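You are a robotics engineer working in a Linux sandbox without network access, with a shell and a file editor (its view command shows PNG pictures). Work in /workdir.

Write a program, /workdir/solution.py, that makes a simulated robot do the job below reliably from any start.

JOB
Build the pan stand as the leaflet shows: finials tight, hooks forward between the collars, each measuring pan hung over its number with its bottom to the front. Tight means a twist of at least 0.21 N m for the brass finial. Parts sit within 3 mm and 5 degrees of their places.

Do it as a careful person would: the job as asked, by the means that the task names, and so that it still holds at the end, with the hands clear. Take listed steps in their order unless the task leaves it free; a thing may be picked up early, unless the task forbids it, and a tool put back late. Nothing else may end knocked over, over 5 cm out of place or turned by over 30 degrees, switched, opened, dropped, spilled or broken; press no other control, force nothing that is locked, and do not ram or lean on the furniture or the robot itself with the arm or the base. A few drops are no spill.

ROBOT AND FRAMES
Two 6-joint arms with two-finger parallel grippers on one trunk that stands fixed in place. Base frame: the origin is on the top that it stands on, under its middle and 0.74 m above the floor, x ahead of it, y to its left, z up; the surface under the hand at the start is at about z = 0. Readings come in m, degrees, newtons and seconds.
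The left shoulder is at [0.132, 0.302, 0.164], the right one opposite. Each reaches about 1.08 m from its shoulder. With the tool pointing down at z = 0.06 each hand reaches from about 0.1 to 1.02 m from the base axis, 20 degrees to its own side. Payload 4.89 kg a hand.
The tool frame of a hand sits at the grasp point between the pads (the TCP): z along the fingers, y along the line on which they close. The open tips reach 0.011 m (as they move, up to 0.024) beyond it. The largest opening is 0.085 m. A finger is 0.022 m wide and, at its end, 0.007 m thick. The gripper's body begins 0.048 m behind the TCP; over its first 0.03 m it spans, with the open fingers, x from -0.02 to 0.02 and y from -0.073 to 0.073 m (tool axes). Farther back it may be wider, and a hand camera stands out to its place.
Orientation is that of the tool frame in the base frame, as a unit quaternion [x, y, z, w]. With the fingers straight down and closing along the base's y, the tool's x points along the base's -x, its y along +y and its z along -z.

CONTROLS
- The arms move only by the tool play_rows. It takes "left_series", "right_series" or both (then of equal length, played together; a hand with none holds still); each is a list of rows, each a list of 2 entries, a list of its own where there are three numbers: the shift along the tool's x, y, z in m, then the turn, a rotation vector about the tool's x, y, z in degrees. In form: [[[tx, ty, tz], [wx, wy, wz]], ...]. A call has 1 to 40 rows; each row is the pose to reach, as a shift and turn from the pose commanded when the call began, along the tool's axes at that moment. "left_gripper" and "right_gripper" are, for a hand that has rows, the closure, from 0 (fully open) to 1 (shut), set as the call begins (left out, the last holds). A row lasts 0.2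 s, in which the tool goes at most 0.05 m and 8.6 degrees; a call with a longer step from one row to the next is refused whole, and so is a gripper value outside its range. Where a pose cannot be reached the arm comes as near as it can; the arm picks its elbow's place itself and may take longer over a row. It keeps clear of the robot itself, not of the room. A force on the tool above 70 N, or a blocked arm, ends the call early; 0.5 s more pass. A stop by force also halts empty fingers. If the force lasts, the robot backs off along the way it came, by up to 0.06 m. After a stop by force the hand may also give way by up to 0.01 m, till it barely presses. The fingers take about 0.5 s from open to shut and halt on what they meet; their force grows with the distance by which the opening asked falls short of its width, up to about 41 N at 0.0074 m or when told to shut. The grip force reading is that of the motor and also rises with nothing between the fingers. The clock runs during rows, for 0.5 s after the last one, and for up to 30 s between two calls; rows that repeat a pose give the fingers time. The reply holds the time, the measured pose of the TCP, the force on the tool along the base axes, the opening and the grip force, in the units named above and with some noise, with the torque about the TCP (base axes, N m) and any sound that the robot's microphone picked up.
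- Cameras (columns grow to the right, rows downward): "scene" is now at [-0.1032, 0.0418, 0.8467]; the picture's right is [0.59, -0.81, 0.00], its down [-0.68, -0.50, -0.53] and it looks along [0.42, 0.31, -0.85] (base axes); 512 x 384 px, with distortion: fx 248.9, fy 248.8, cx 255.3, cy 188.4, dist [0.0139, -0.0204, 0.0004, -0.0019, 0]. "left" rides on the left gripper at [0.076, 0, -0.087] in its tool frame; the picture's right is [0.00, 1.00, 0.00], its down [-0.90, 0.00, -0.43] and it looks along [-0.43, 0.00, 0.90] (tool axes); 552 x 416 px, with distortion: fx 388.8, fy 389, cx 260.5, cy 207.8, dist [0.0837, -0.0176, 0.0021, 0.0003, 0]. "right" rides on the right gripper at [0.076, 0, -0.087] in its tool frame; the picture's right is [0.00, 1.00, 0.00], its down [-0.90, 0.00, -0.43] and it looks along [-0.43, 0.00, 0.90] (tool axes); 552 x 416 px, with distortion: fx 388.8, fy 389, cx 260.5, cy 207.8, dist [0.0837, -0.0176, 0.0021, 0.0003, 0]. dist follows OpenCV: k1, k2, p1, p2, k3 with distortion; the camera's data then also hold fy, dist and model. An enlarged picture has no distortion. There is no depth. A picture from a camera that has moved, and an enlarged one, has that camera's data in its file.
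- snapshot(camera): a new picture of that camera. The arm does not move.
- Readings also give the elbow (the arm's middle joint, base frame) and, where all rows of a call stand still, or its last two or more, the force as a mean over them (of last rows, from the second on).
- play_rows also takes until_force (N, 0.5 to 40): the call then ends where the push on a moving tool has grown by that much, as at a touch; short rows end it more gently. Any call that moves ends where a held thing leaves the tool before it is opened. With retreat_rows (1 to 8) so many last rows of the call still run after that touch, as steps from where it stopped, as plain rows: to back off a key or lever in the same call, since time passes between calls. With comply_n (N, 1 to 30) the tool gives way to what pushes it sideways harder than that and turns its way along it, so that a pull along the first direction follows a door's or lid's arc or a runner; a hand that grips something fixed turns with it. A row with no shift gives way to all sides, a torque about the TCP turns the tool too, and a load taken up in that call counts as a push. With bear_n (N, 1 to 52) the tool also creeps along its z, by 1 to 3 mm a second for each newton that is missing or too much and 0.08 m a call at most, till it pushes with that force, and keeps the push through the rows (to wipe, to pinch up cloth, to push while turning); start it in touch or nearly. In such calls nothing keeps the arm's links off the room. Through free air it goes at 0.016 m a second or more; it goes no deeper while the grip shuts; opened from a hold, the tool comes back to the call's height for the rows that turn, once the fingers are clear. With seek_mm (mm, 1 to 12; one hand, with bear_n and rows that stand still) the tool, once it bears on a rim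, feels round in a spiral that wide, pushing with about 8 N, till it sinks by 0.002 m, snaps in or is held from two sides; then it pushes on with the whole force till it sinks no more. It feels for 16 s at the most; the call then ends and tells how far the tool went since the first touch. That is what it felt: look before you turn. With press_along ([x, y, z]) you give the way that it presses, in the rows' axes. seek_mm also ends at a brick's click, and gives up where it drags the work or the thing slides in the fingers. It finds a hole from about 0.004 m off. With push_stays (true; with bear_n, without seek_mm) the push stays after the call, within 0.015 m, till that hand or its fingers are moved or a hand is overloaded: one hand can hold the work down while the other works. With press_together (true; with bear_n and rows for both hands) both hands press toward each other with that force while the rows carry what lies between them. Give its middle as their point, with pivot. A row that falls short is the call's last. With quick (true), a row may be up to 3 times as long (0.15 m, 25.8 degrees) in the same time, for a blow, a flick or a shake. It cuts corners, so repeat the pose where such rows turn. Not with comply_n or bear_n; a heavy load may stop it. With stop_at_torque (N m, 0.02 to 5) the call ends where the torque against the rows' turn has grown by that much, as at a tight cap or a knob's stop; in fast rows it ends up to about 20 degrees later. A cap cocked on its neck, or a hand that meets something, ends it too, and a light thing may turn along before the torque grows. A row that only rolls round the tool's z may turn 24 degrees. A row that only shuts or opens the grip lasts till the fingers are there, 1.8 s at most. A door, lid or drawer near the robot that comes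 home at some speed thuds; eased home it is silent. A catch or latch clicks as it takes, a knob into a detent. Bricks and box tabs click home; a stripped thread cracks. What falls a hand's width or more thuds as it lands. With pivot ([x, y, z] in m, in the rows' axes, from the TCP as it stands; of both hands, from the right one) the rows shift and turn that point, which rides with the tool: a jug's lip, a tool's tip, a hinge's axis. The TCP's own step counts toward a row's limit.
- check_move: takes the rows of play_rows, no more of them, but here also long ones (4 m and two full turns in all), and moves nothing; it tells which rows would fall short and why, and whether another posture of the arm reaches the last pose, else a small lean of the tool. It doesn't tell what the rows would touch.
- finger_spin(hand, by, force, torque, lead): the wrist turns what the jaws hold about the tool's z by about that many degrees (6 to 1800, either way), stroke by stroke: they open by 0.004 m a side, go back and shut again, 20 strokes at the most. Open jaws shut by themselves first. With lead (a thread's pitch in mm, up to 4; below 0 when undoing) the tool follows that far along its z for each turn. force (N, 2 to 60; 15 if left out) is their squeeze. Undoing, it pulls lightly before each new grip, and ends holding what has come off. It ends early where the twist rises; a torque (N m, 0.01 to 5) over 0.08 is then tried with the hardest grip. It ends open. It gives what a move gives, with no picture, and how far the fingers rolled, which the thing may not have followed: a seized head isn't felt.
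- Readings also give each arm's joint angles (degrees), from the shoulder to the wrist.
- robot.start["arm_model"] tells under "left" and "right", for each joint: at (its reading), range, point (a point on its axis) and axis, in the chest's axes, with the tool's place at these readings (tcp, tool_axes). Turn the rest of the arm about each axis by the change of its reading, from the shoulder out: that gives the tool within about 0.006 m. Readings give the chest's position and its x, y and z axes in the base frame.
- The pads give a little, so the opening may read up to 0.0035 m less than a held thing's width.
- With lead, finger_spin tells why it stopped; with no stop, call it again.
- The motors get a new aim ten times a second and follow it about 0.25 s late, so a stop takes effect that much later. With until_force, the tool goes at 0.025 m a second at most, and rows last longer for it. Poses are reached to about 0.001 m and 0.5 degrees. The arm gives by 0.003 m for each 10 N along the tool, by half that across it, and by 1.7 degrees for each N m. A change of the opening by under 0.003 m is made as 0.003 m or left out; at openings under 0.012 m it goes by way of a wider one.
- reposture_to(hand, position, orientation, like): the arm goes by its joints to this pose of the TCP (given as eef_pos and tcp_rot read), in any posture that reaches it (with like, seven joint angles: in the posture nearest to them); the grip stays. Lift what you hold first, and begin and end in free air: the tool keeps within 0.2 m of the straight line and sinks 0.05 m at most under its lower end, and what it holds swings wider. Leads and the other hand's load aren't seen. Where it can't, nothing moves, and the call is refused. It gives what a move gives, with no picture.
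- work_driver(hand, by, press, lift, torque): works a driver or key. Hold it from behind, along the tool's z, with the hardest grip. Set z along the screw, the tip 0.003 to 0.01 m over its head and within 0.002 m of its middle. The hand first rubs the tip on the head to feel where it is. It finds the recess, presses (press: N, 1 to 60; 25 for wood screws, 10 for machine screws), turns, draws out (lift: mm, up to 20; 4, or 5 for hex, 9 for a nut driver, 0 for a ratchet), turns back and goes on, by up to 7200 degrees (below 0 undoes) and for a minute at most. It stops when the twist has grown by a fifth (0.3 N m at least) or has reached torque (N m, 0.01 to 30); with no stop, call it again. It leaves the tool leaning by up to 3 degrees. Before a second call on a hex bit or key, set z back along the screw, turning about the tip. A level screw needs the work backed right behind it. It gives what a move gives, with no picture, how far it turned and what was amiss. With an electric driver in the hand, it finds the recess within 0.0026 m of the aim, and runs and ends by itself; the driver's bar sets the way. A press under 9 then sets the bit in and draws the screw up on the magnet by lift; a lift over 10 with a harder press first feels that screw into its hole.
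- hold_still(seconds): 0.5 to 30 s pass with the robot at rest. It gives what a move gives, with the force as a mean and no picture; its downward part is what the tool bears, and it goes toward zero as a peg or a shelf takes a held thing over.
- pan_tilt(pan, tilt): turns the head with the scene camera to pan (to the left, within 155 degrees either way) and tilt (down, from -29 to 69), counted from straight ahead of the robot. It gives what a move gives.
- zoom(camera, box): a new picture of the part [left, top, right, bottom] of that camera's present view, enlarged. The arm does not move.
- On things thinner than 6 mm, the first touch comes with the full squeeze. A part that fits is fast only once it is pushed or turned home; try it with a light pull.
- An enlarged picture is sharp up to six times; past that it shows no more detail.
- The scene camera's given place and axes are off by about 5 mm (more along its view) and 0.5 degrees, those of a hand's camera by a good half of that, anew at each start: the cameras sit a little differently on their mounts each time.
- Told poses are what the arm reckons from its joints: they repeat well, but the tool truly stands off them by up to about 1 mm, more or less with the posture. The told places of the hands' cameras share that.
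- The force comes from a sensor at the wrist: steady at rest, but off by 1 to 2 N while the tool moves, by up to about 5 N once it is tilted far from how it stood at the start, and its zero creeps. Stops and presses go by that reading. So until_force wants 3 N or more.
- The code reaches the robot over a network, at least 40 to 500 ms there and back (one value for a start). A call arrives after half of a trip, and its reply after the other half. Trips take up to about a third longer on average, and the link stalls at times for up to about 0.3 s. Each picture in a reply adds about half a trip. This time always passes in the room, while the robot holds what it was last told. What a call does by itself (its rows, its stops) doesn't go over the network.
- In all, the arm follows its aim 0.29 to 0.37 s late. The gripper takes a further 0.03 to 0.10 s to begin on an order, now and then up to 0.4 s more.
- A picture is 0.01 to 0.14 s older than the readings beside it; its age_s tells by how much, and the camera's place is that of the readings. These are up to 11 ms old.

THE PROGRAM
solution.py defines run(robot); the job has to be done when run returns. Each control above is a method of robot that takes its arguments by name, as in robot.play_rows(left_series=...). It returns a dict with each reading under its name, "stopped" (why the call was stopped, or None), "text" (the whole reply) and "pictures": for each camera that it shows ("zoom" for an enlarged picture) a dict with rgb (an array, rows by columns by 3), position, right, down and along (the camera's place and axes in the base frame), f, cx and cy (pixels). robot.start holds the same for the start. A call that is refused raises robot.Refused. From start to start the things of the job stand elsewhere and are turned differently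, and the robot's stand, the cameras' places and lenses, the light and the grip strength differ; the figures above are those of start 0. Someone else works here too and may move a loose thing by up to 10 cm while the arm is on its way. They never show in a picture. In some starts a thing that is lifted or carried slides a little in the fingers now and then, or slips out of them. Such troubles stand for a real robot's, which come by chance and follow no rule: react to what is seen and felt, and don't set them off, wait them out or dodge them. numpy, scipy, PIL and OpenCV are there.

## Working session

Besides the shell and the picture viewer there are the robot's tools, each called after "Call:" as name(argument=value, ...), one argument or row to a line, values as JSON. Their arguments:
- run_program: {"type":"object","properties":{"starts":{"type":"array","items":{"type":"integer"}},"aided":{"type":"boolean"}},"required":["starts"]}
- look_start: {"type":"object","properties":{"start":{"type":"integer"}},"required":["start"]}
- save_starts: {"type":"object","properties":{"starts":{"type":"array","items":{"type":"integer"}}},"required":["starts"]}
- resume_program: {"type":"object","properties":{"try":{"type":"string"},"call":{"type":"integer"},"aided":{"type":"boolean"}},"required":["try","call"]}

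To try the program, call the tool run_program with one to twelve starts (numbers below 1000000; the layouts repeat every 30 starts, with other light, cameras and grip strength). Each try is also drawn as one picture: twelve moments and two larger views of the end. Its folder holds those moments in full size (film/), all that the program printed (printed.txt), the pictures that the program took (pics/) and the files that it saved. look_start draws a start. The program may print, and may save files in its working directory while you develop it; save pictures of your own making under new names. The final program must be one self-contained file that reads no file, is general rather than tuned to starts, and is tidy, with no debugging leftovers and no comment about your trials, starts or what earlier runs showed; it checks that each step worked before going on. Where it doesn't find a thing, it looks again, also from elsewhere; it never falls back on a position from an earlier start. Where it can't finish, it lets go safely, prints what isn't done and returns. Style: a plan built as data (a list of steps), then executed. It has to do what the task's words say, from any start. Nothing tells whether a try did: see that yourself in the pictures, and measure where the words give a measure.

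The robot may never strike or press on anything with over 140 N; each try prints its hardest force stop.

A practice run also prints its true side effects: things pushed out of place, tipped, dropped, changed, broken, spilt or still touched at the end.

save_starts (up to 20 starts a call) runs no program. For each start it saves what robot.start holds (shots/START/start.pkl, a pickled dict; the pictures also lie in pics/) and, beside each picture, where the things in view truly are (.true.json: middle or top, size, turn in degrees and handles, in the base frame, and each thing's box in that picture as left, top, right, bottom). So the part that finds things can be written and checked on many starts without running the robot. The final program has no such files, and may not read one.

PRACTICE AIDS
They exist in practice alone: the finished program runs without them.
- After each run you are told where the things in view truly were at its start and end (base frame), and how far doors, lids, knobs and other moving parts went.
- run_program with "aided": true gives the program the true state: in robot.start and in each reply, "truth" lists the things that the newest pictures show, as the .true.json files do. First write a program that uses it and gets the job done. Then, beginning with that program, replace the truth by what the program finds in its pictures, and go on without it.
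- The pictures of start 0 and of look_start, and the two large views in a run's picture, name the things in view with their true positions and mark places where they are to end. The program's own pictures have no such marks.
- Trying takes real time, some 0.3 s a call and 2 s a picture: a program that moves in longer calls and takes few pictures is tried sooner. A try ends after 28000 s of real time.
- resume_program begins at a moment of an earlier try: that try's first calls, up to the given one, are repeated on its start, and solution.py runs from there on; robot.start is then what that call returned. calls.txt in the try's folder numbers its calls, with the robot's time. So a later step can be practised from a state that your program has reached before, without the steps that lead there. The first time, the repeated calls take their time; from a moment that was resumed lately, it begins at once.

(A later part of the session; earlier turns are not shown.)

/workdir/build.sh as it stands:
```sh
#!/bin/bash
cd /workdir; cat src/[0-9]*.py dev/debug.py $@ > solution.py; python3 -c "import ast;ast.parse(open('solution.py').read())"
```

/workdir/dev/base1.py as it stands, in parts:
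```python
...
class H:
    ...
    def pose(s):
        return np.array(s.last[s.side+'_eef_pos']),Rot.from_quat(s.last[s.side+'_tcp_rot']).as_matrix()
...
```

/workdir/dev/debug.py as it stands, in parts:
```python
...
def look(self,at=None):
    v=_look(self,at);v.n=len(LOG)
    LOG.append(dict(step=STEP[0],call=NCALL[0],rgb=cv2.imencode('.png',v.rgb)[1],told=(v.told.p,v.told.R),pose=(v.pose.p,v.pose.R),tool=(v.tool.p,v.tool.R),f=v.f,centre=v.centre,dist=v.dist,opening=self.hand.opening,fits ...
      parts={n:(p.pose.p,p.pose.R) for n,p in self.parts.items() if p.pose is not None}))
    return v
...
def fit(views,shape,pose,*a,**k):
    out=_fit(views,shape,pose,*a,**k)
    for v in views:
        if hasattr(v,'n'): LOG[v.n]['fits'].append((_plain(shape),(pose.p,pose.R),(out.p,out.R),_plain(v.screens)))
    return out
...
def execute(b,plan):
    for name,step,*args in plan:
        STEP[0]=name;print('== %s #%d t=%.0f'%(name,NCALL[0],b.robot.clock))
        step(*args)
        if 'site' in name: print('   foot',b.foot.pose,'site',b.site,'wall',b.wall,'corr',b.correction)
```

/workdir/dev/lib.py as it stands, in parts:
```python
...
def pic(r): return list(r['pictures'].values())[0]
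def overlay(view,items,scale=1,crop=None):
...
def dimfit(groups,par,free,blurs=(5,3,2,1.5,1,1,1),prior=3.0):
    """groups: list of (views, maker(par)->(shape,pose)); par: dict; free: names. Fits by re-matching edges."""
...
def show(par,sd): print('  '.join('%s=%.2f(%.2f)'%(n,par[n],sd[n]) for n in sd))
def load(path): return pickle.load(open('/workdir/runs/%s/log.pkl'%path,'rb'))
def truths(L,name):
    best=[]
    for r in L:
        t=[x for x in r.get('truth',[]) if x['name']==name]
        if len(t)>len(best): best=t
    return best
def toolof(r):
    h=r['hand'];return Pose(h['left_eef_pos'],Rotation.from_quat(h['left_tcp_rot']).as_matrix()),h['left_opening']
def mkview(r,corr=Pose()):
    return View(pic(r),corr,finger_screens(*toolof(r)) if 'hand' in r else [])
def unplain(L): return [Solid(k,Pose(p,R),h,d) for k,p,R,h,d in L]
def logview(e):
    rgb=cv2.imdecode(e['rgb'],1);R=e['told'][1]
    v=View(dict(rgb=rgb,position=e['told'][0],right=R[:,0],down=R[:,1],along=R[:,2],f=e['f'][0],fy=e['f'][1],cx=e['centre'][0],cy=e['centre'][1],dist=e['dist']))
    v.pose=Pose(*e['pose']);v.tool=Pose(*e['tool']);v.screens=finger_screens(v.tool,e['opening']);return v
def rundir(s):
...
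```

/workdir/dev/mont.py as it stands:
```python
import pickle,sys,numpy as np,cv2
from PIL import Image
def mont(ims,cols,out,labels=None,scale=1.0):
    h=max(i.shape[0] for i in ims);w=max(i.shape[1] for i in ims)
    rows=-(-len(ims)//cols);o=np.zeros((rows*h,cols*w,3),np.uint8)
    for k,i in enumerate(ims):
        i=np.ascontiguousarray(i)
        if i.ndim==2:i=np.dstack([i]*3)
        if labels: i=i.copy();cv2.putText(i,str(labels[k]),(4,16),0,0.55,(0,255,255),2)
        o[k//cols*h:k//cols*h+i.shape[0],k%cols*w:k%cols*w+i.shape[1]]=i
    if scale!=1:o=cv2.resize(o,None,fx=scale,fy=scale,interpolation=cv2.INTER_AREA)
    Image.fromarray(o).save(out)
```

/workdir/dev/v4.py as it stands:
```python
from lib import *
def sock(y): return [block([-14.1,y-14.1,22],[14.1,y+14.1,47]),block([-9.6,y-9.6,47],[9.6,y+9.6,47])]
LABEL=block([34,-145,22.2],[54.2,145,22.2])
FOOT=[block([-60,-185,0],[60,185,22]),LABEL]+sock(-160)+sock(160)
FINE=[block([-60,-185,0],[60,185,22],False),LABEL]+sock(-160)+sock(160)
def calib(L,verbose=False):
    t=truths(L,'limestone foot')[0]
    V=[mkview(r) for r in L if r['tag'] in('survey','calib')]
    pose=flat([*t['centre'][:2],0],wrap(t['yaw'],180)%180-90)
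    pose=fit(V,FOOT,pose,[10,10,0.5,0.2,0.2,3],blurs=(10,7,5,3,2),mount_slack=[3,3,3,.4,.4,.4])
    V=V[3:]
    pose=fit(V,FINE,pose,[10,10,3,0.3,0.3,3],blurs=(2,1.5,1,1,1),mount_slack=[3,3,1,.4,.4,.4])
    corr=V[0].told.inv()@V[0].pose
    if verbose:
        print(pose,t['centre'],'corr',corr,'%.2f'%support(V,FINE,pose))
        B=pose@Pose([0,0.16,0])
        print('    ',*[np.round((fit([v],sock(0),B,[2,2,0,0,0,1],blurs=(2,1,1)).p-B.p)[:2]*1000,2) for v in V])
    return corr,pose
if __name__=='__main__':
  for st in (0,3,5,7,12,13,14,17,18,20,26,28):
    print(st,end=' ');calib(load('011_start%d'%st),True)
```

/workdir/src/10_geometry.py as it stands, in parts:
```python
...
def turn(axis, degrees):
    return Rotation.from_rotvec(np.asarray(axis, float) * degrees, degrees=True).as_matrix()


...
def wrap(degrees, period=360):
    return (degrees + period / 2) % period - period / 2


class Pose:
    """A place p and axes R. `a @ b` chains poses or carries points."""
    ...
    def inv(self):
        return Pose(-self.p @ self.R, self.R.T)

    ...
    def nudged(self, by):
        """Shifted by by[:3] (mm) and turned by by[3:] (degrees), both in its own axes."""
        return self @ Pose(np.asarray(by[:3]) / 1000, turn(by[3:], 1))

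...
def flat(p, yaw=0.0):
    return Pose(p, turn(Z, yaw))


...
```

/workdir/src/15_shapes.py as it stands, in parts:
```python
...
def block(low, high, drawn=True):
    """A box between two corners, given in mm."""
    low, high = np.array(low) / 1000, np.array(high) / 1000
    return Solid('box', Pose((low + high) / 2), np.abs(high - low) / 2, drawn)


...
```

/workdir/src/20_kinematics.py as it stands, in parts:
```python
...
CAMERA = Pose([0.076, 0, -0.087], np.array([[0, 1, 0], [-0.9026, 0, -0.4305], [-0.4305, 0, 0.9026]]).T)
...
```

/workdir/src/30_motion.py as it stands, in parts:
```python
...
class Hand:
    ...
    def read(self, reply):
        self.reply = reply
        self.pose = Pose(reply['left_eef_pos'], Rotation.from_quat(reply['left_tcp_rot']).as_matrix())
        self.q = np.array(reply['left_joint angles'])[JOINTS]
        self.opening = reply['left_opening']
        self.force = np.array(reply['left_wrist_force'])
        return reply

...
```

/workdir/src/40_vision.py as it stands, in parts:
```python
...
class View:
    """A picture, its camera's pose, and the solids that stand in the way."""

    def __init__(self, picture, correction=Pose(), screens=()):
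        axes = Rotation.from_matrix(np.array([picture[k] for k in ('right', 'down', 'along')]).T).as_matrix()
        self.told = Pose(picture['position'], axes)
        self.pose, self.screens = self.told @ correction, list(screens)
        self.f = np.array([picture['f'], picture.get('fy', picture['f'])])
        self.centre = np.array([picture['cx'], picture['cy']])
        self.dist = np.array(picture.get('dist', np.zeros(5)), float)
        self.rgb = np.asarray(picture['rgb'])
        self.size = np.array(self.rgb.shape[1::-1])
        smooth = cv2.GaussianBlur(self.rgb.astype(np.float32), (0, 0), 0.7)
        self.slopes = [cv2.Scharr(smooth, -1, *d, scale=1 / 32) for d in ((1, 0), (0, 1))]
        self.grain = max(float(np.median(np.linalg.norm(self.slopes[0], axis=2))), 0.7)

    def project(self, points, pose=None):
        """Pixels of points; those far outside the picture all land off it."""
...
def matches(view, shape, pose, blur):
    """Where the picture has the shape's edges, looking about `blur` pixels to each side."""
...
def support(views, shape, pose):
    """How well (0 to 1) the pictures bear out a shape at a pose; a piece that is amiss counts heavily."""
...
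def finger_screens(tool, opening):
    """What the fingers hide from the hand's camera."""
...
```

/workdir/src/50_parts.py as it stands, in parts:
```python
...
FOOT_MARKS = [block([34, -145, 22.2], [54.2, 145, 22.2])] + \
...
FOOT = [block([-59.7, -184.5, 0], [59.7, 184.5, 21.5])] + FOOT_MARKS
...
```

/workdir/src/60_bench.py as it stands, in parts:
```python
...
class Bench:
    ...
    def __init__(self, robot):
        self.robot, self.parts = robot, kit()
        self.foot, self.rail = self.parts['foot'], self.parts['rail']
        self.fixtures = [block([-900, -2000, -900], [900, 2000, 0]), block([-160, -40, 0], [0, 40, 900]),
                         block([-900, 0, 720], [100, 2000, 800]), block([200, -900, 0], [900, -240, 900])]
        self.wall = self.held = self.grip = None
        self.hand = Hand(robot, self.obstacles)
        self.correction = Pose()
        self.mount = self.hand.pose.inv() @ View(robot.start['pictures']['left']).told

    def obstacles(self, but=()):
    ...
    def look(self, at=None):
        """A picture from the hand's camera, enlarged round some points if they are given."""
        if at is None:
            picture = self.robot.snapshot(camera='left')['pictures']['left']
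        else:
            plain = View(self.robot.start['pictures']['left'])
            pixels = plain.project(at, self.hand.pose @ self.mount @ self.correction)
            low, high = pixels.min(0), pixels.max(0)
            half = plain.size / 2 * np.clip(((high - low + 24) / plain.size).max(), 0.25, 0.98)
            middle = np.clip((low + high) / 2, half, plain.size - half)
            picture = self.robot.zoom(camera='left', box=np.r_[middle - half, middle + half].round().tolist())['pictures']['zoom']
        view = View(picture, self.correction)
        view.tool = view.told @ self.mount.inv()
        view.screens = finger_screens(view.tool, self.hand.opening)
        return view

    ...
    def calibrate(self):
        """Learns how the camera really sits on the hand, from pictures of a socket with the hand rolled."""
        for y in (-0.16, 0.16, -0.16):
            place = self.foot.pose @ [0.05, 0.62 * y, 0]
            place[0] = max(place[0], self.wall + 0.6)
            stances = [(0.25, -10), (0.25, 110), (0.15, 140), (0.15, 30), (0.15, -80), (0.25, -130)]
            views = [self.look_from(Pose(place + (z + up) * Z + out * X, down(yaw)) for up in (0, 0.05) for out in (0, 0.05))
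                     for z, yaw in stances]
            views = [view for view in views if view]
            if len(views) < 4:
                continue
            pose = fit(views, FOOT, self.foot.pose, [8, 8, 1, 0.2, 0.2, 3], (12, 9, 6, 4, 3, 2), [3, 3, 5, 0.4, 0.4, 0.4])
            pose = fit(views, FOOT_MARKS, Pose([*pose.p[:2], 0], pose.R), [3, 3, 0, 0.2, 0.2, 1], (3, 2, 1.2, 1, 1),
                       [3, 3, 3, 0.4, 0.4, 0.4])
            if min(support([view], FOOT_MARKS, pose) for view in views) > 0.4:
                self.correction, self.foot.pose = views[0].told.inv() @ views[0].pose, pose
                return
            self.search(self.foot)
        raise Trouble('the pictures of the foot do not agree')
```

View /workdir/pics/a.png

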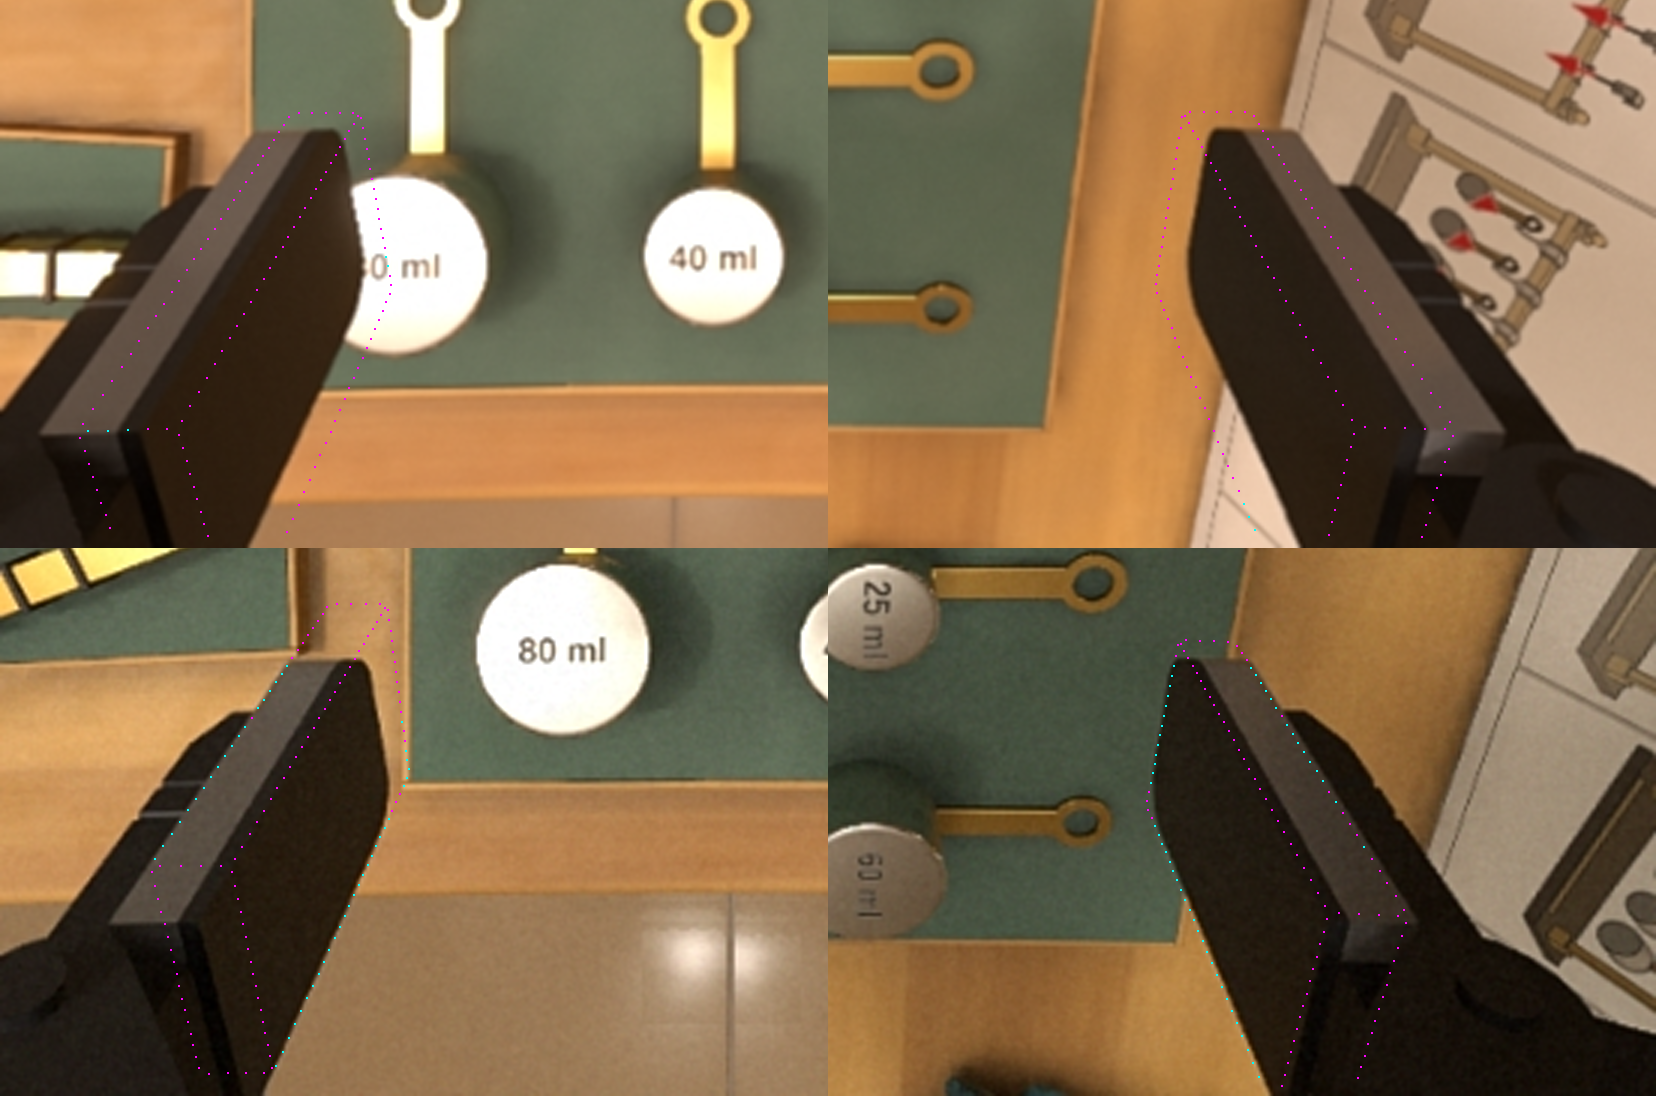

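```bash
cd /workdir; cat > dev/v12.py <<'E'
from lib import *
from v4 import calib,FINE
from scipy.optimize import least_squares
for st in (0,3,5,7,12,13,14,17,18,20,26,28):
    L=load('011_start%d'%st);corr,pose=calib(L)
    V=[mkview(r,corr) for r in L if r['tag'] in('calib',)];pose=fit(V,FINE,pose,[1,1,1,.2,.2,.3],(2,1,1))
    F=[matches(v,FINE,pose,1.0) for v in V];f0=V[0].f.copy();c0=V[0].centre.copy()
    def res(x,pri):
        out=[]
        for v,(rows,px,n,w) in zip(V,F):
            v.f=f0*(1+x[12]/100);v.centre=c0+x[13:15]
            out.append(((v.project(pose.nudged(x[:6])@rows[:,:3],v.told.nudged(x[6:12]))-px)*n).sum(1)*np.sqrt(w))
        return np.r_[np.concatenate(out),x/pri]
    T0=toolof(L[4])[0];m=T0.inv()@V[0].told
    o=[]
    for pri in([9,9,9,9,9,9,19,19,19,9,9,9,1e-3,1e-3,1e-3],[9,9,9,9,9,9,19,19,19,9,9,9,9,1e-3,1e-3]):
        x0=np.zeros(15);x0[6:9]=corr.p*1000;x0[9:12]=Rotation.from_matrix(corr.R).as_rotvec(degrees=True)
        s=least_squares(res,x0,args=(np.array(pri),),loss='soft_l1',f_scale=0.3);o.append(s)
    print(st,'told',np.round(m.p*1000,1),'cost %.0f %.0f'%(o[0].cost,o[1].cost),'cam',np.round(o[1].x[6:13],1),'footz %.1f'%(o[1].x[2]+pose.p[2]*1000),'true',np.round((m.nudged(o[1].x[6:12])).p*1000,1))
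E
cd dev; python3 v12.py
```

```text
0 told [ 77.5  -1.9 -88.3] cost 17 17 cam [-1.9 -4.6  7.9 -0.4  0.8 -1.6 -0.6] footz -5.3 true [ 78.2  -3.8 -79.2]
3 told [ 74.8  -0.1 -88. ] cost 14 14 cam [-1.8  0.9 -0.6 -0.4  0.5 -1.6 -0.7] footz 7.2 true [ 74.2  -1.9 -88.8]
5 told [ 74.4  -0.3 -88.2] cost 15 15 cam [-1.7 -0.4  1.7 -0.3  0.7 -1.5 -0.6] footz -0.2 true [ 74.   -2.  -86.6]
7 told [ 75.8   1.8 -88.1] cost 18 17 cam [ 1.1 -0.3 -0.5 -0.2  0.3 -0.5 -0.2] footz 2.9 true [ 76.4   2.9 -88.4]
12 told [ 76.7   1.2 -88. ] cost 17 17 cam [-2.5 -2.7  3.5  0.   0.  -0.1 -0.5] footz 1.7 true [ 77.7  -1.3 -83.7]
13 told [ 76.7  -2.1 -88.2] cost 15 15 cam [ 1.4  1.7 -5.4  0.2 -0.7  0.8  0.3] footz 4.7 true [ 77.5  -0.7 -93.8]
14 told [ 75.   -0.8 -88.4] cost 19 19 cam [-1.4  2.3 -1.4  0.2 -0.2 -0.7 -0. ] footz 2.9 true [ 73.6  -2.2 -90.6]
17 told [ 75.5   1.8 -88.3] cost 27 27 cam [-9.9 -0.3 -2.  -0.2  3.6 -8.3  0.4] footz -0.2 true [ 76.6  -8.1 -90. ]
18 told [ 75.5   0.5 -88. ] cost 19 19 cam [-3.3  1.   5.6 -0.2  0.4 -1.  -0.4] footz 1.7 true [ 72.2  -2.9 -83.4]
20 told [ 76.2   2.2 -88.2] cost 10 10 cam [ 1.5 -3.9  0.7 -0.1  0.3 -1.1  0.1] footz -1.3 true [ 79.4   3.7 -85.9]
26 told [ 74.   -1.4 -86.5] cost 12 12 cam [  2.1  -0.7 -11.6  -0.2  -0.2   0.    0.1] footz 2.0 true [ 79.5   0.7 -96.7]
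28 told [ 76.8   1.2 -87.7] cost 21 20 cam [-1.4  0.8  1.   0.1  0.1 -1.2  0.7] footz -2.7 true [ 75.6  -0.3 -87.1]
```

```bash
cd /workdir; cat > dev/v13.py <<'E'
from lib import *
ims=[];lab=[]
for st in (0,3,5,7,12,13,14,17,18,20,26,28):
    L=load('011_start%d'%st);im=np.median([pic(r)['rgb'] for r in L[1:10]],axis=0).astype(np.uint8)
    g=im.astype(float).mean(2);m=g<0.6*np.median(g[:250])
    row=330;l=np.flatnonzero(m[row,:276]);r=np.flatnonzero(m[row,276:])+276
    top=[np.flatnonzero(m[250:,c])[0]+250 for c in(108,412)]
    print(st,'inner',l[-1],r[0],'top',top,L[1]['hand']['left_opening'])
    ims.append(im[250:]);lab.append(st)
mont(ims,3,'/workdir/pics/a.png',lab)
E
cd dev; python3 v13.py
```

```text
0 inner 119 397 top [np.int64(277), np.int64(276)] 0.0853
3 inner 119 402 top [np.int64(278), np.int64(280)] 0.0851
5 inner 119 398 top [np.int64(266), np.int64(269)] 0.0853
7 inner 116 393 top [np.int64(276), np.int64(276)] 0.0852
12 inner 127 410 top [np.int64(287), np.int64(316)] 0.0851
13 inner 126 400 top [np.int64(274), np.int64(273)] 0.0852
14 inner 125 405 top [np.int64(270), np.int64(271)] 0.0852
17 inner 120 393 top [np.int64(273), np.int64(274)] 0.0853
18 inner 123 413 top [np.int64(272), np.int64(313)] 0.0853
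20 inner 117 388 top [np.int64(279), np.int64(282)] 0.0852
26 inner 125 388 top [np.int64(272), np.int64(271)] 0.0852
28 inner 122 404 top [np.int64(266), np.int64(266)] 0.0852
```

View /workdir/pics/a.png

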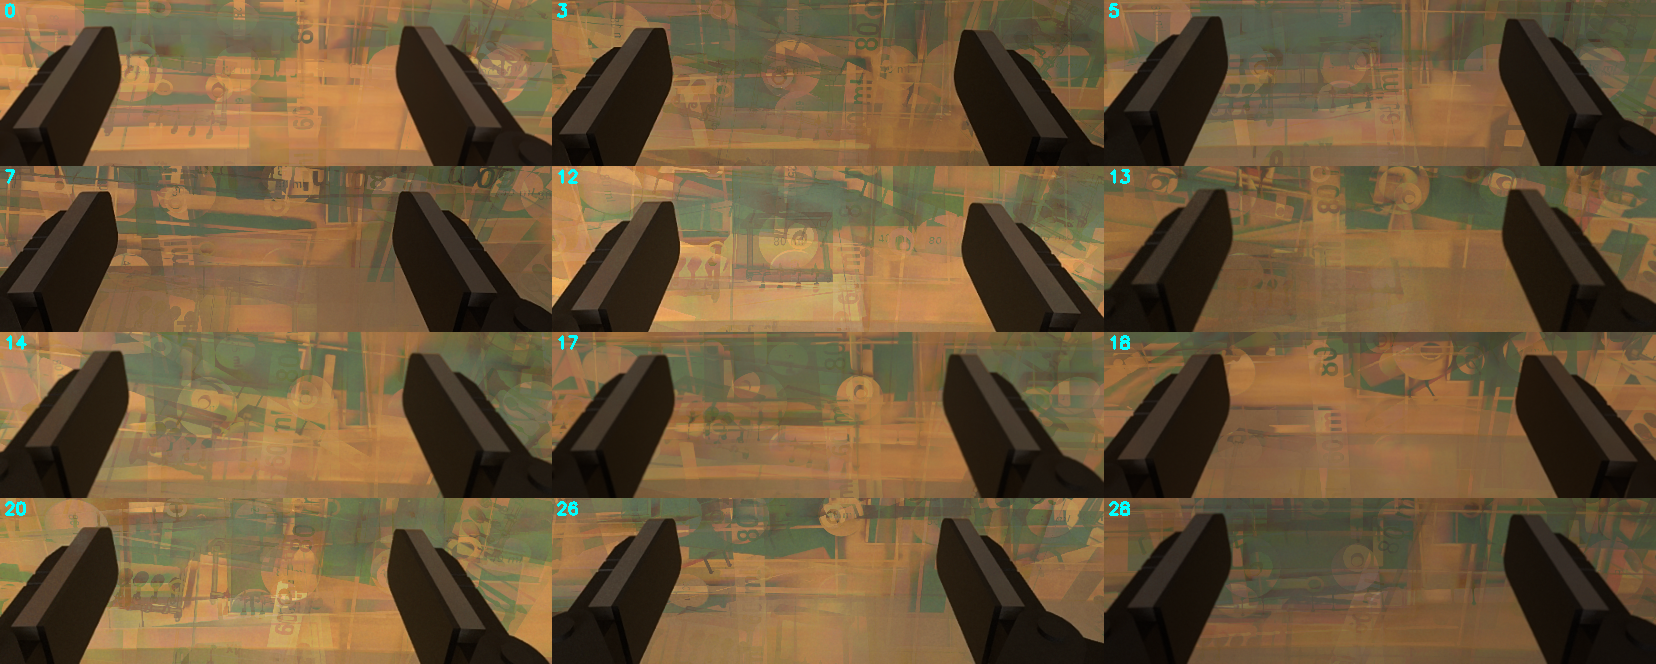

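```bash
cd /workdir; cat > dev/v11.py <<'E'
from lib import *
def calib2(L):
    t=truths(L,'limestone foot')[0]
    V=[mkview(r) for r in L if r['tag'] in('survey','calib')]
    pose=flat([*t['centre'][:2],0],wrap(t['yaw'],180)%180-90)
    pose=fit(V,FOOT,pose,[10,10,0.5,0.2,0.2,3],blurs=(10,7,5,3,2),mount_slack=[3,3,5,.4,.4,.4])
    pose=fit(V,FOOT_MARKS,Pose([*pose.p[:2],0],pose.R),[10,10,0,0.3,0.3,3],blurs=(2,1.5,1,1,1),mount_slack=[3,3,3,.4,.4,.4])
    return V[0].told.inv()@V[0].pose,pose
def fingers(p,n):
    y=p['y'];s=[block([-p['w'],k*y,p['tip']],[p['w'],k*(y+p['t']),p['tip']-p['l']]) for k in(-1,1)]
    return s,Pose([p[n+'x']/1000,p[n+'y']/1000,p[n+'z']/1000],turn(Z,p[n+'r']))
if __name__=='__main__':
  G=[];p=dict(y=43.5,w=11,tip=10,t=6.5,l=37.5);dims=list(p);S=(0,3,5,7,12,13,14,17,18,20,26,28)
  for st in S:
    L=load('011_start%d'%st);corr,_=calib2(L)
    q=dict(pic(L[4]));q['rgb']=np.median([pic(r)['rgb'] for r in L[1:10]],axis=0).astype(np.uint8)
    v=View(q,corr);v.grain*=3;v.pose=toolof(L[4])[0].inv()@v.pose
    n='s%d'%st;p.update({n+c:0 for c in 'xyzr'});G.append(([v],lambda p,n=n:fingers(p,n)))
  p,sd=dimfit(G,p,dims,blurs=(10,8,6,5,4));show(p,sd)
  for st,g in zip(S,G):
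    n='s%d'%st;p,sd=dimfit([g],p,[n+c for c in 'xyzr'],blurs=(8,6,4,3,2,1.5,1),prior=1.5);show(p,sd)
  p,sd=dimfit(G,p,dims,blurs=(2,1.5,1,1));show(p,sd)
  mont([overlay(g[0][0],[g[1](p)],3)[750:1248,k*828:828+k*828] for g in (G[0],G[10]) for k in(0,1)],2,'/workdir/pics/a.png')
E
cd dev; python3 v11.py
```

```text
y=42.12(0.09)  w=12.14(0.15)  tip=7.05(0.35)  t=8.70(0.18)  l=35.95(0.46)
s0x=0.65(0.08)  s0y=-0.51(0.16)  s0z=-1.30(0.44)  s0r=-0.37(0.37)
s3x=0.88(0.09)  s3y=-0.02(0.07)  s3z=2.43(0.17)  s3r=0.34(0.21)
s5x=0.60(0.11)  s5y=-0.63(0.08)  s5z=2.21(0.21)  s5r=-0.04(0.23)
s7x=-0.62(0.10)  s7y=-0.22(0.13)  s7z=-0.85(0.32)  s7r=-0.22(0.25)
s12x=0.04(0.08)  s12y=-0.53(0.08)  s12z=-0.80(0.21)  s12r=0.31(0.20)
s13x=0.17(0.16)  s13y=-0.55(0.13)  s13z=-1.32(0.33)  s13r=-0.36(0.30)
s14x=0.48(0.09)  s14y=-0.96(0.10)  s14z=1.70(0.24)  s14r=-0.64(0.23)
s17x=-1.22(0.10)  s17y=0.75(0.13)  s17z=-1.23(0.32)  s17r=0.28(0.28)
s18x=0.64(0.08)  s18y=0.80(0.07)  s18z=1.93(0.16)  s18r=0.44(0.20)
s20x=-0.57(0.11)  s20y=0.78(0.13)  s20z=-0.98(0.34)  s20r=0.57(0.29)
s26x=1.43(0.09)  s26y=-1.03(0.10)  s26z=1.33(0.27)  s26r=0.13(0.24)
s28x=2.33(0.09)  s28y=1.07(0.10)  s28z=1.80(0.24)  s28r=-0.69(0.23)
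y=42.15(0.02)  w=12.09(0.03)  tip=7.16(0.08)  t=8.68(0.04)  l=36.84(0.14)
```

View /workdir/pics/a.png

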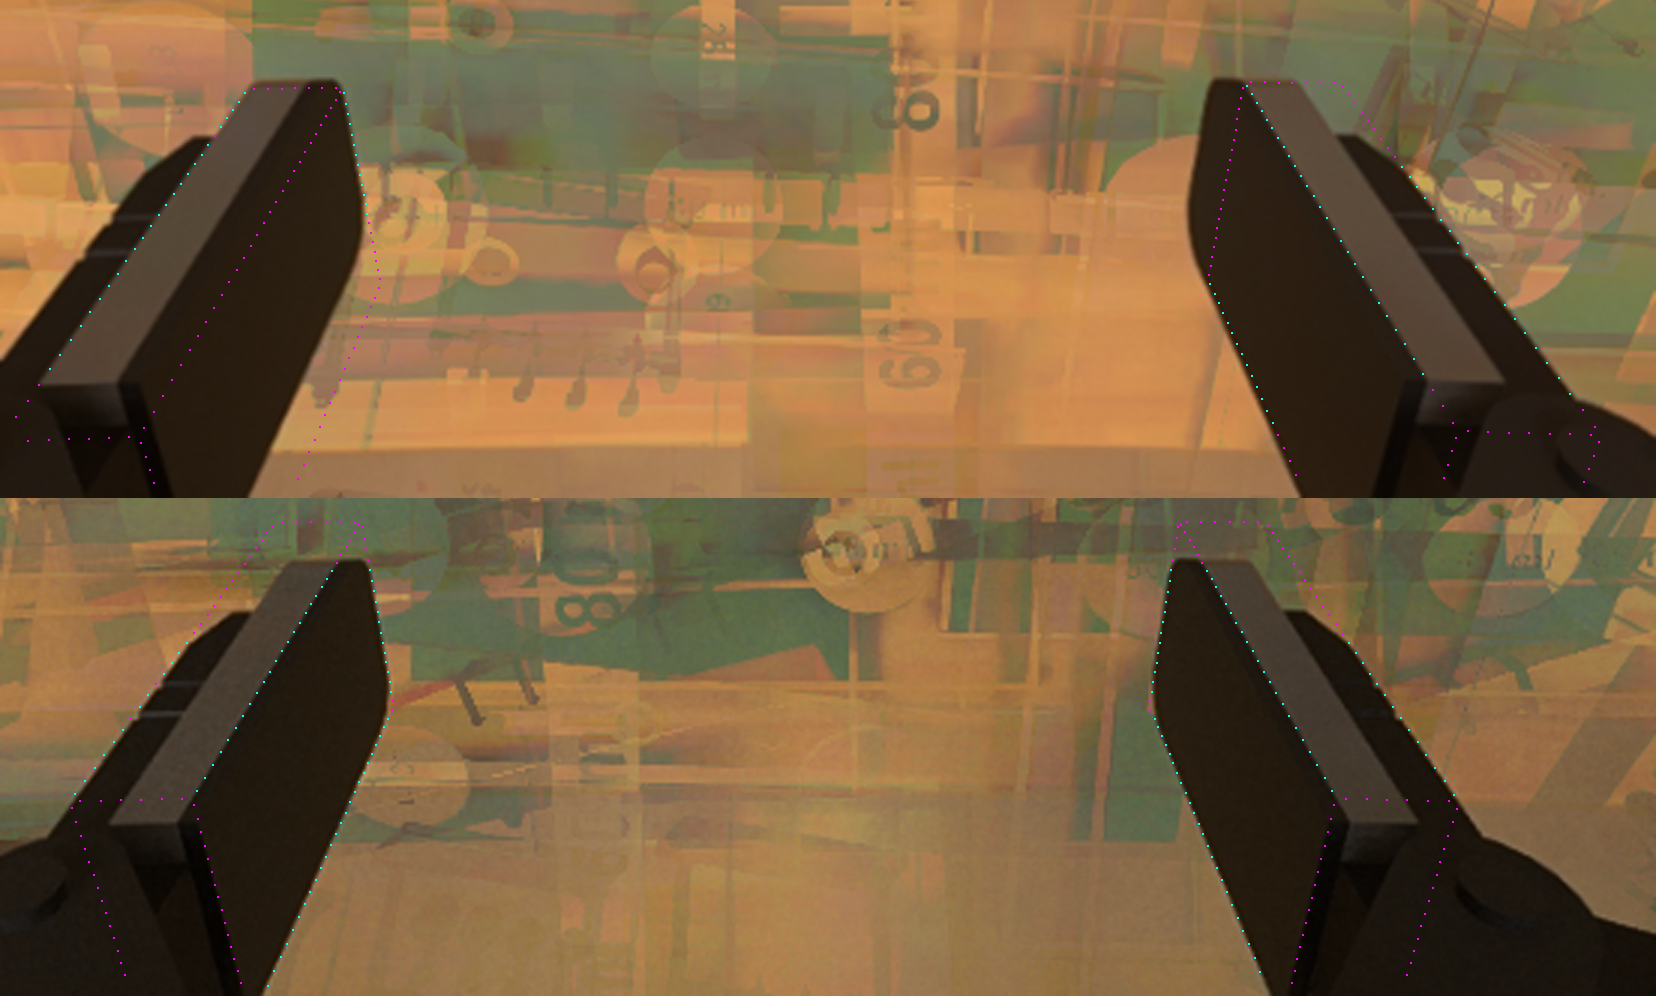

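```bash
cd /workdir; cat > dev/v14.py <<'E'
from lib import *
for st in (0,17,20,26,3):
    L=load('011_start%d'%st);A=[];b=[];rots=[]
    for r in L[1:]:
        T,_=toolof(r);c=View(pic(r)).told
        A.append(np.c_[T.R,np.eye(3)]);b.append(c.p-T.p);rots.append(Rotation.from_matrix((T.R@CAMERA.R).T@c.R).as_rotvec(degrees=True))
    A=np.vstack(A);b=np.concatenate(b);x=np.linalg.lstsq(A,b,rcond=None)[0]
    print(st,'mount',x[:3]*1000,'world',x[3:]*1000,'rms %.2f'%(np.std(A@x-b)*1000),'rot',np.mean(rots,0),np.std(rots,0))
    if st==17: print(np.round(np.array(rots).T,2))
E
cd dev; python3 v14.py
```

```text
0 mount [ 76.341   0.069 -86.8  ] world [-0.629 -2.005  1.46 ] rms 0.16 rot [ 0.015 -0.006 -0.071] [0.046 0.06  0.043]
17 mount [ 76.281   0.041 -87.083] world [0.789 1.685 1.165] rms 0.14 rot [0.046 0.032 0.076] [0.12  0.117 0.056]
[[ 0.09  0.08  0.32  0.09 -0.13 -0.07 -0.05 -0.01  0.15  0.03 -0.08 -0.12  0.11  0.19  0.09]
 [ 0.14  0.13  0.12  0.04  0.05 -0.21 -0.21  0.15 -0.03  0.08 -0.06 -0.02  0.14  0.    0.16]
 [ 0.13  0.08  0.1   0.11  0.03  0.01  0.02  0.09 -0.02  0.08  0.16  0.06  0.09  0.    0.18]]
20 mount [ 76.387  -0.04  -86.722] world [-0.074  1.933  1.46 ] rms 0.19 rot [-0.014 -0.012  0.06 ] [0.046 0.071 0.06 ]
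26 mount [ 75.508   0.053 -84.683] world [ 1.353 -1.281  1.736] rms 0.19 rot [ 0.029  0.015 -0.034] [0.061 0.075 0.064]
3 mount [ 76.393   0.034 -86.892] world [ 1.723 -0.119  1.065] rms 0.13 rot [ 0.015  0.031 -0.019] [0.088 0.054 0.067]
```

```bash
cd /workdir; python3 - <<'E'
v=open('src/40_vision.py').read()
v=v.replace('''    """A picture, its camera's pose, and the solids that stand in the way."""

    def __init__(self, picture, correction=Pose(), screens=()):
        axes = Rotation.from_matrix(np.array([picture[k] for k in ('right', 'down', 'along')]).T).as_matrix()
        self.told = Pose(picture['position'], axes)
        self.pose, self.screens = self.told @ correction, list(screens)
''','''    """A picture, its camera's pose, and the solids that stand in the way."""

    def __init__(self, picture, pose=None, screens=()):
        axes = Rotation.from_matrix(np.array([picture[k] for k in ('right', 'down', 'along')]).T).as_matrix()
        self.pose, self.screens = pose or Pose(picture['position'], axes), list(screens)
''')
open('src/40_vision.py','w').write(v)
b=open('src/60_bench.py').read()
b=b.replace('''        self.correction = Pose()
        self.mount = self.hand.pose.inv() @ View(robot.start['pictures']['left']).told
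''','''        self.lens = View(robot.start['pictures']['left'])
        self.mount = self.hand.pose.inv() @ self.lens.pose
''')
b=b.replace('''            plain = View(self.robot.start['pictures']['left'])
            pixels = plain.project(at, self.hand.pose @ self.mount @ self.correction)
''','''            pixels = self.lens.project(at, tool @ self.mount)
''').replace("plain.size","self.lens.size")
b=b.replace('''        if at is None:
            picture = self.robot.snapshot''','''        tool = self.hand.pose
        if at is None:
            picture = self.robot.snapshot''')
b=b.replace('''        view = View(picture, self.correction)
        view.tool = view.told @ self.mount.inv()
        view.screens = finger_screens(view.tool, self.hand.opening)
''','''        view = View(picture, tool @ self.mount, finger_screens(tool, self.hand.opening))
        view.tool = tool
''')
b=b.replace("self.correction, self.foot.pose = views[0].told.inv() @ views[0].pose, pose","self.mount, self.foot.pose = views[0].tool.inv() @ views[0].pose, pose")
open('src/60_bench.py','w').write(b)
d=open('dev/debug.py').read().replace("told=(v.told.p,v.told.R),","").replace("'corr',b.correction","'mount',CAMERA.inv()@b.mount");open('dev/debug.py','w').write(d)
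l=open('dev/lib.py').read().replace("e['told']","e['pose']").replace('''def mkview(r,corr=Pose()):
    return View(pic(r),corr,finger_screens(*toolof(r)) if 'hand' in r else [])''','''def mkview(r,mount=CAMERA):
    T,o=toolof(r);v=View(pic(r),T@mount,finger_screens(T,o));v.tool=T;return v''');open('dev/lib.py','w').write(l)
s=open('dev/v11.py').read()
s=s.replace("return V[0].told.inv()@V[0].pose,pose","print('foot err',np.round((pose.p-t['centre'])[:2]*1000,1),CAMERA.inv()@V[0].tool.inv()@V[0].pose,'%.2f'%min(support([v],FOOT_MARKS,pose) for v in V[3:]));return V[0].tool.inv()@V[0].pose,pose")
s=s.replace("v=View(q,corr);v.grain*=3;v.pose=toolof(L[4])[0].inv()@v.pose","v=View(q,corr);v.grain*=3")
open('dev/v11.py','w').write(s)
E
cd dev; python3 v11.py
```

```text
foot err [-0.3 -0.1] [ 1.1 -1.9  1.1] mm [ 0.07 -0.07 -0.28] deg 0.72
foot err [-0.3 -0.1] [ 0.4 -2.1  4. ] mm [-0.25 -0.22 -0.33] deg 0.73
foot err [-0.3 -0.1] [-0.1  0.9 -0.4] mm [-0.46  0.18 -0.05] deg 0.71
foot err [-0.5 -0.6] [ 0.8 -1.5  1. ] mm [-0.01  0.21 -0.22] deg 0.61
foot err [0.4 0.4] [-3.  -3.2  3.9] mm [-0.44  0.17  0.13] deg 0.61
foot err [-0.2 -0.3] [ 0.2 -0.3 -1.7] mm [ 0.07 -0.37  0.21] deg 0.57
foot err [-0.1 -0. ] [-0.3  0.9  0.7] mm [-0.43 -0.47  0.16] deg 0.67
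foot err [-0.2  0.7] [ 2.4 -0.7 -1.6] mm [ 0.03 -0.38 -0.13] deg 0.67
foot err [-0.6  0.3] [-2.4  0.6  6. ] mm [-0.05  0.04 -0.06] deg 0.70
foot err [0.9 1. ] [ 2.  -3.3 -1. ] mm [-0.4   0.06 -0.09] deg 0.65
foot err [ 0.2 -0. ] [ 2.2 -1.1 -8.6] mm [ 0.1  -0.25 -0.11] deg 0.66
foot err [ 0.2 -0.4] [0.3 1.8 0.1] mm [-0.11 -0.44  0.08] deg 0.64
y=43.32(0.06)  w=12.22(0.10)  tip=12.14(0.26)  t=8.54(0.13)  l=39.83(0.34)
s0x=0.18(0.06)  s0y=0.16(0.06)  s0z=-0.02(0.13)  s0r=-0.07(0.14)
s3x=0.09(0.06)  s3y=0.12(0.06)  s3z=-0.06(0.13)  s3r=0.04(0.14)
s5x=-0.04(0.06)  s5y=0.05(0.08)  s5z=0.21(0.19)  s5r=-0.01(0.17)
s7x=0.29(0.07)  s7y=-0.45(0.07)  s7z=-0.22(0.14)  s7r=0.08(0.16)
s12x=0.09(0.07)  s12y=-0.10(0.06)  s12z=-0.02(0.12)  s12r=-0.11(0.14)
s13x=0.17(0.07)  s13y=-0.02(0.09)  s13z=-0.23(0.20)  s13r=-0.01(0.19)
s14x=-0.20(0.06)  s14y=0.22(0.08)  s14z=0.16(0.16)  s14r=-0.11(0.16)
s17x=-0.32(0.08)  s17y=0.15(0.08)  s17z=0.06(0.17)  s17r=-0.14(0.17)
s18x=-0.19(0.06)  s18y=-0.02(0.06)  s18z=0.16(0.12)  s18r=0.12(0.13)
s20x=0.22(0.08)  s20y=-0.17(0.08)  s20z=0.47(0.17)  s20r=-0.02(0.19)
s26x=0.12(0.10)  s26y=0.19(0.09)  s26z=-0.36(0.24)  s26r=-0.02(0.23)
s28x=-0.10(0.06)  s28y=0.14(0.08)  s28z=0.06(0.18)  s28r=-0.01(0.17)
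y=43.32(0.01)  w=12.25(0.02)  tip=12.21(0.07)  t=8.52(0.03)  l=39.99(0.09)
```

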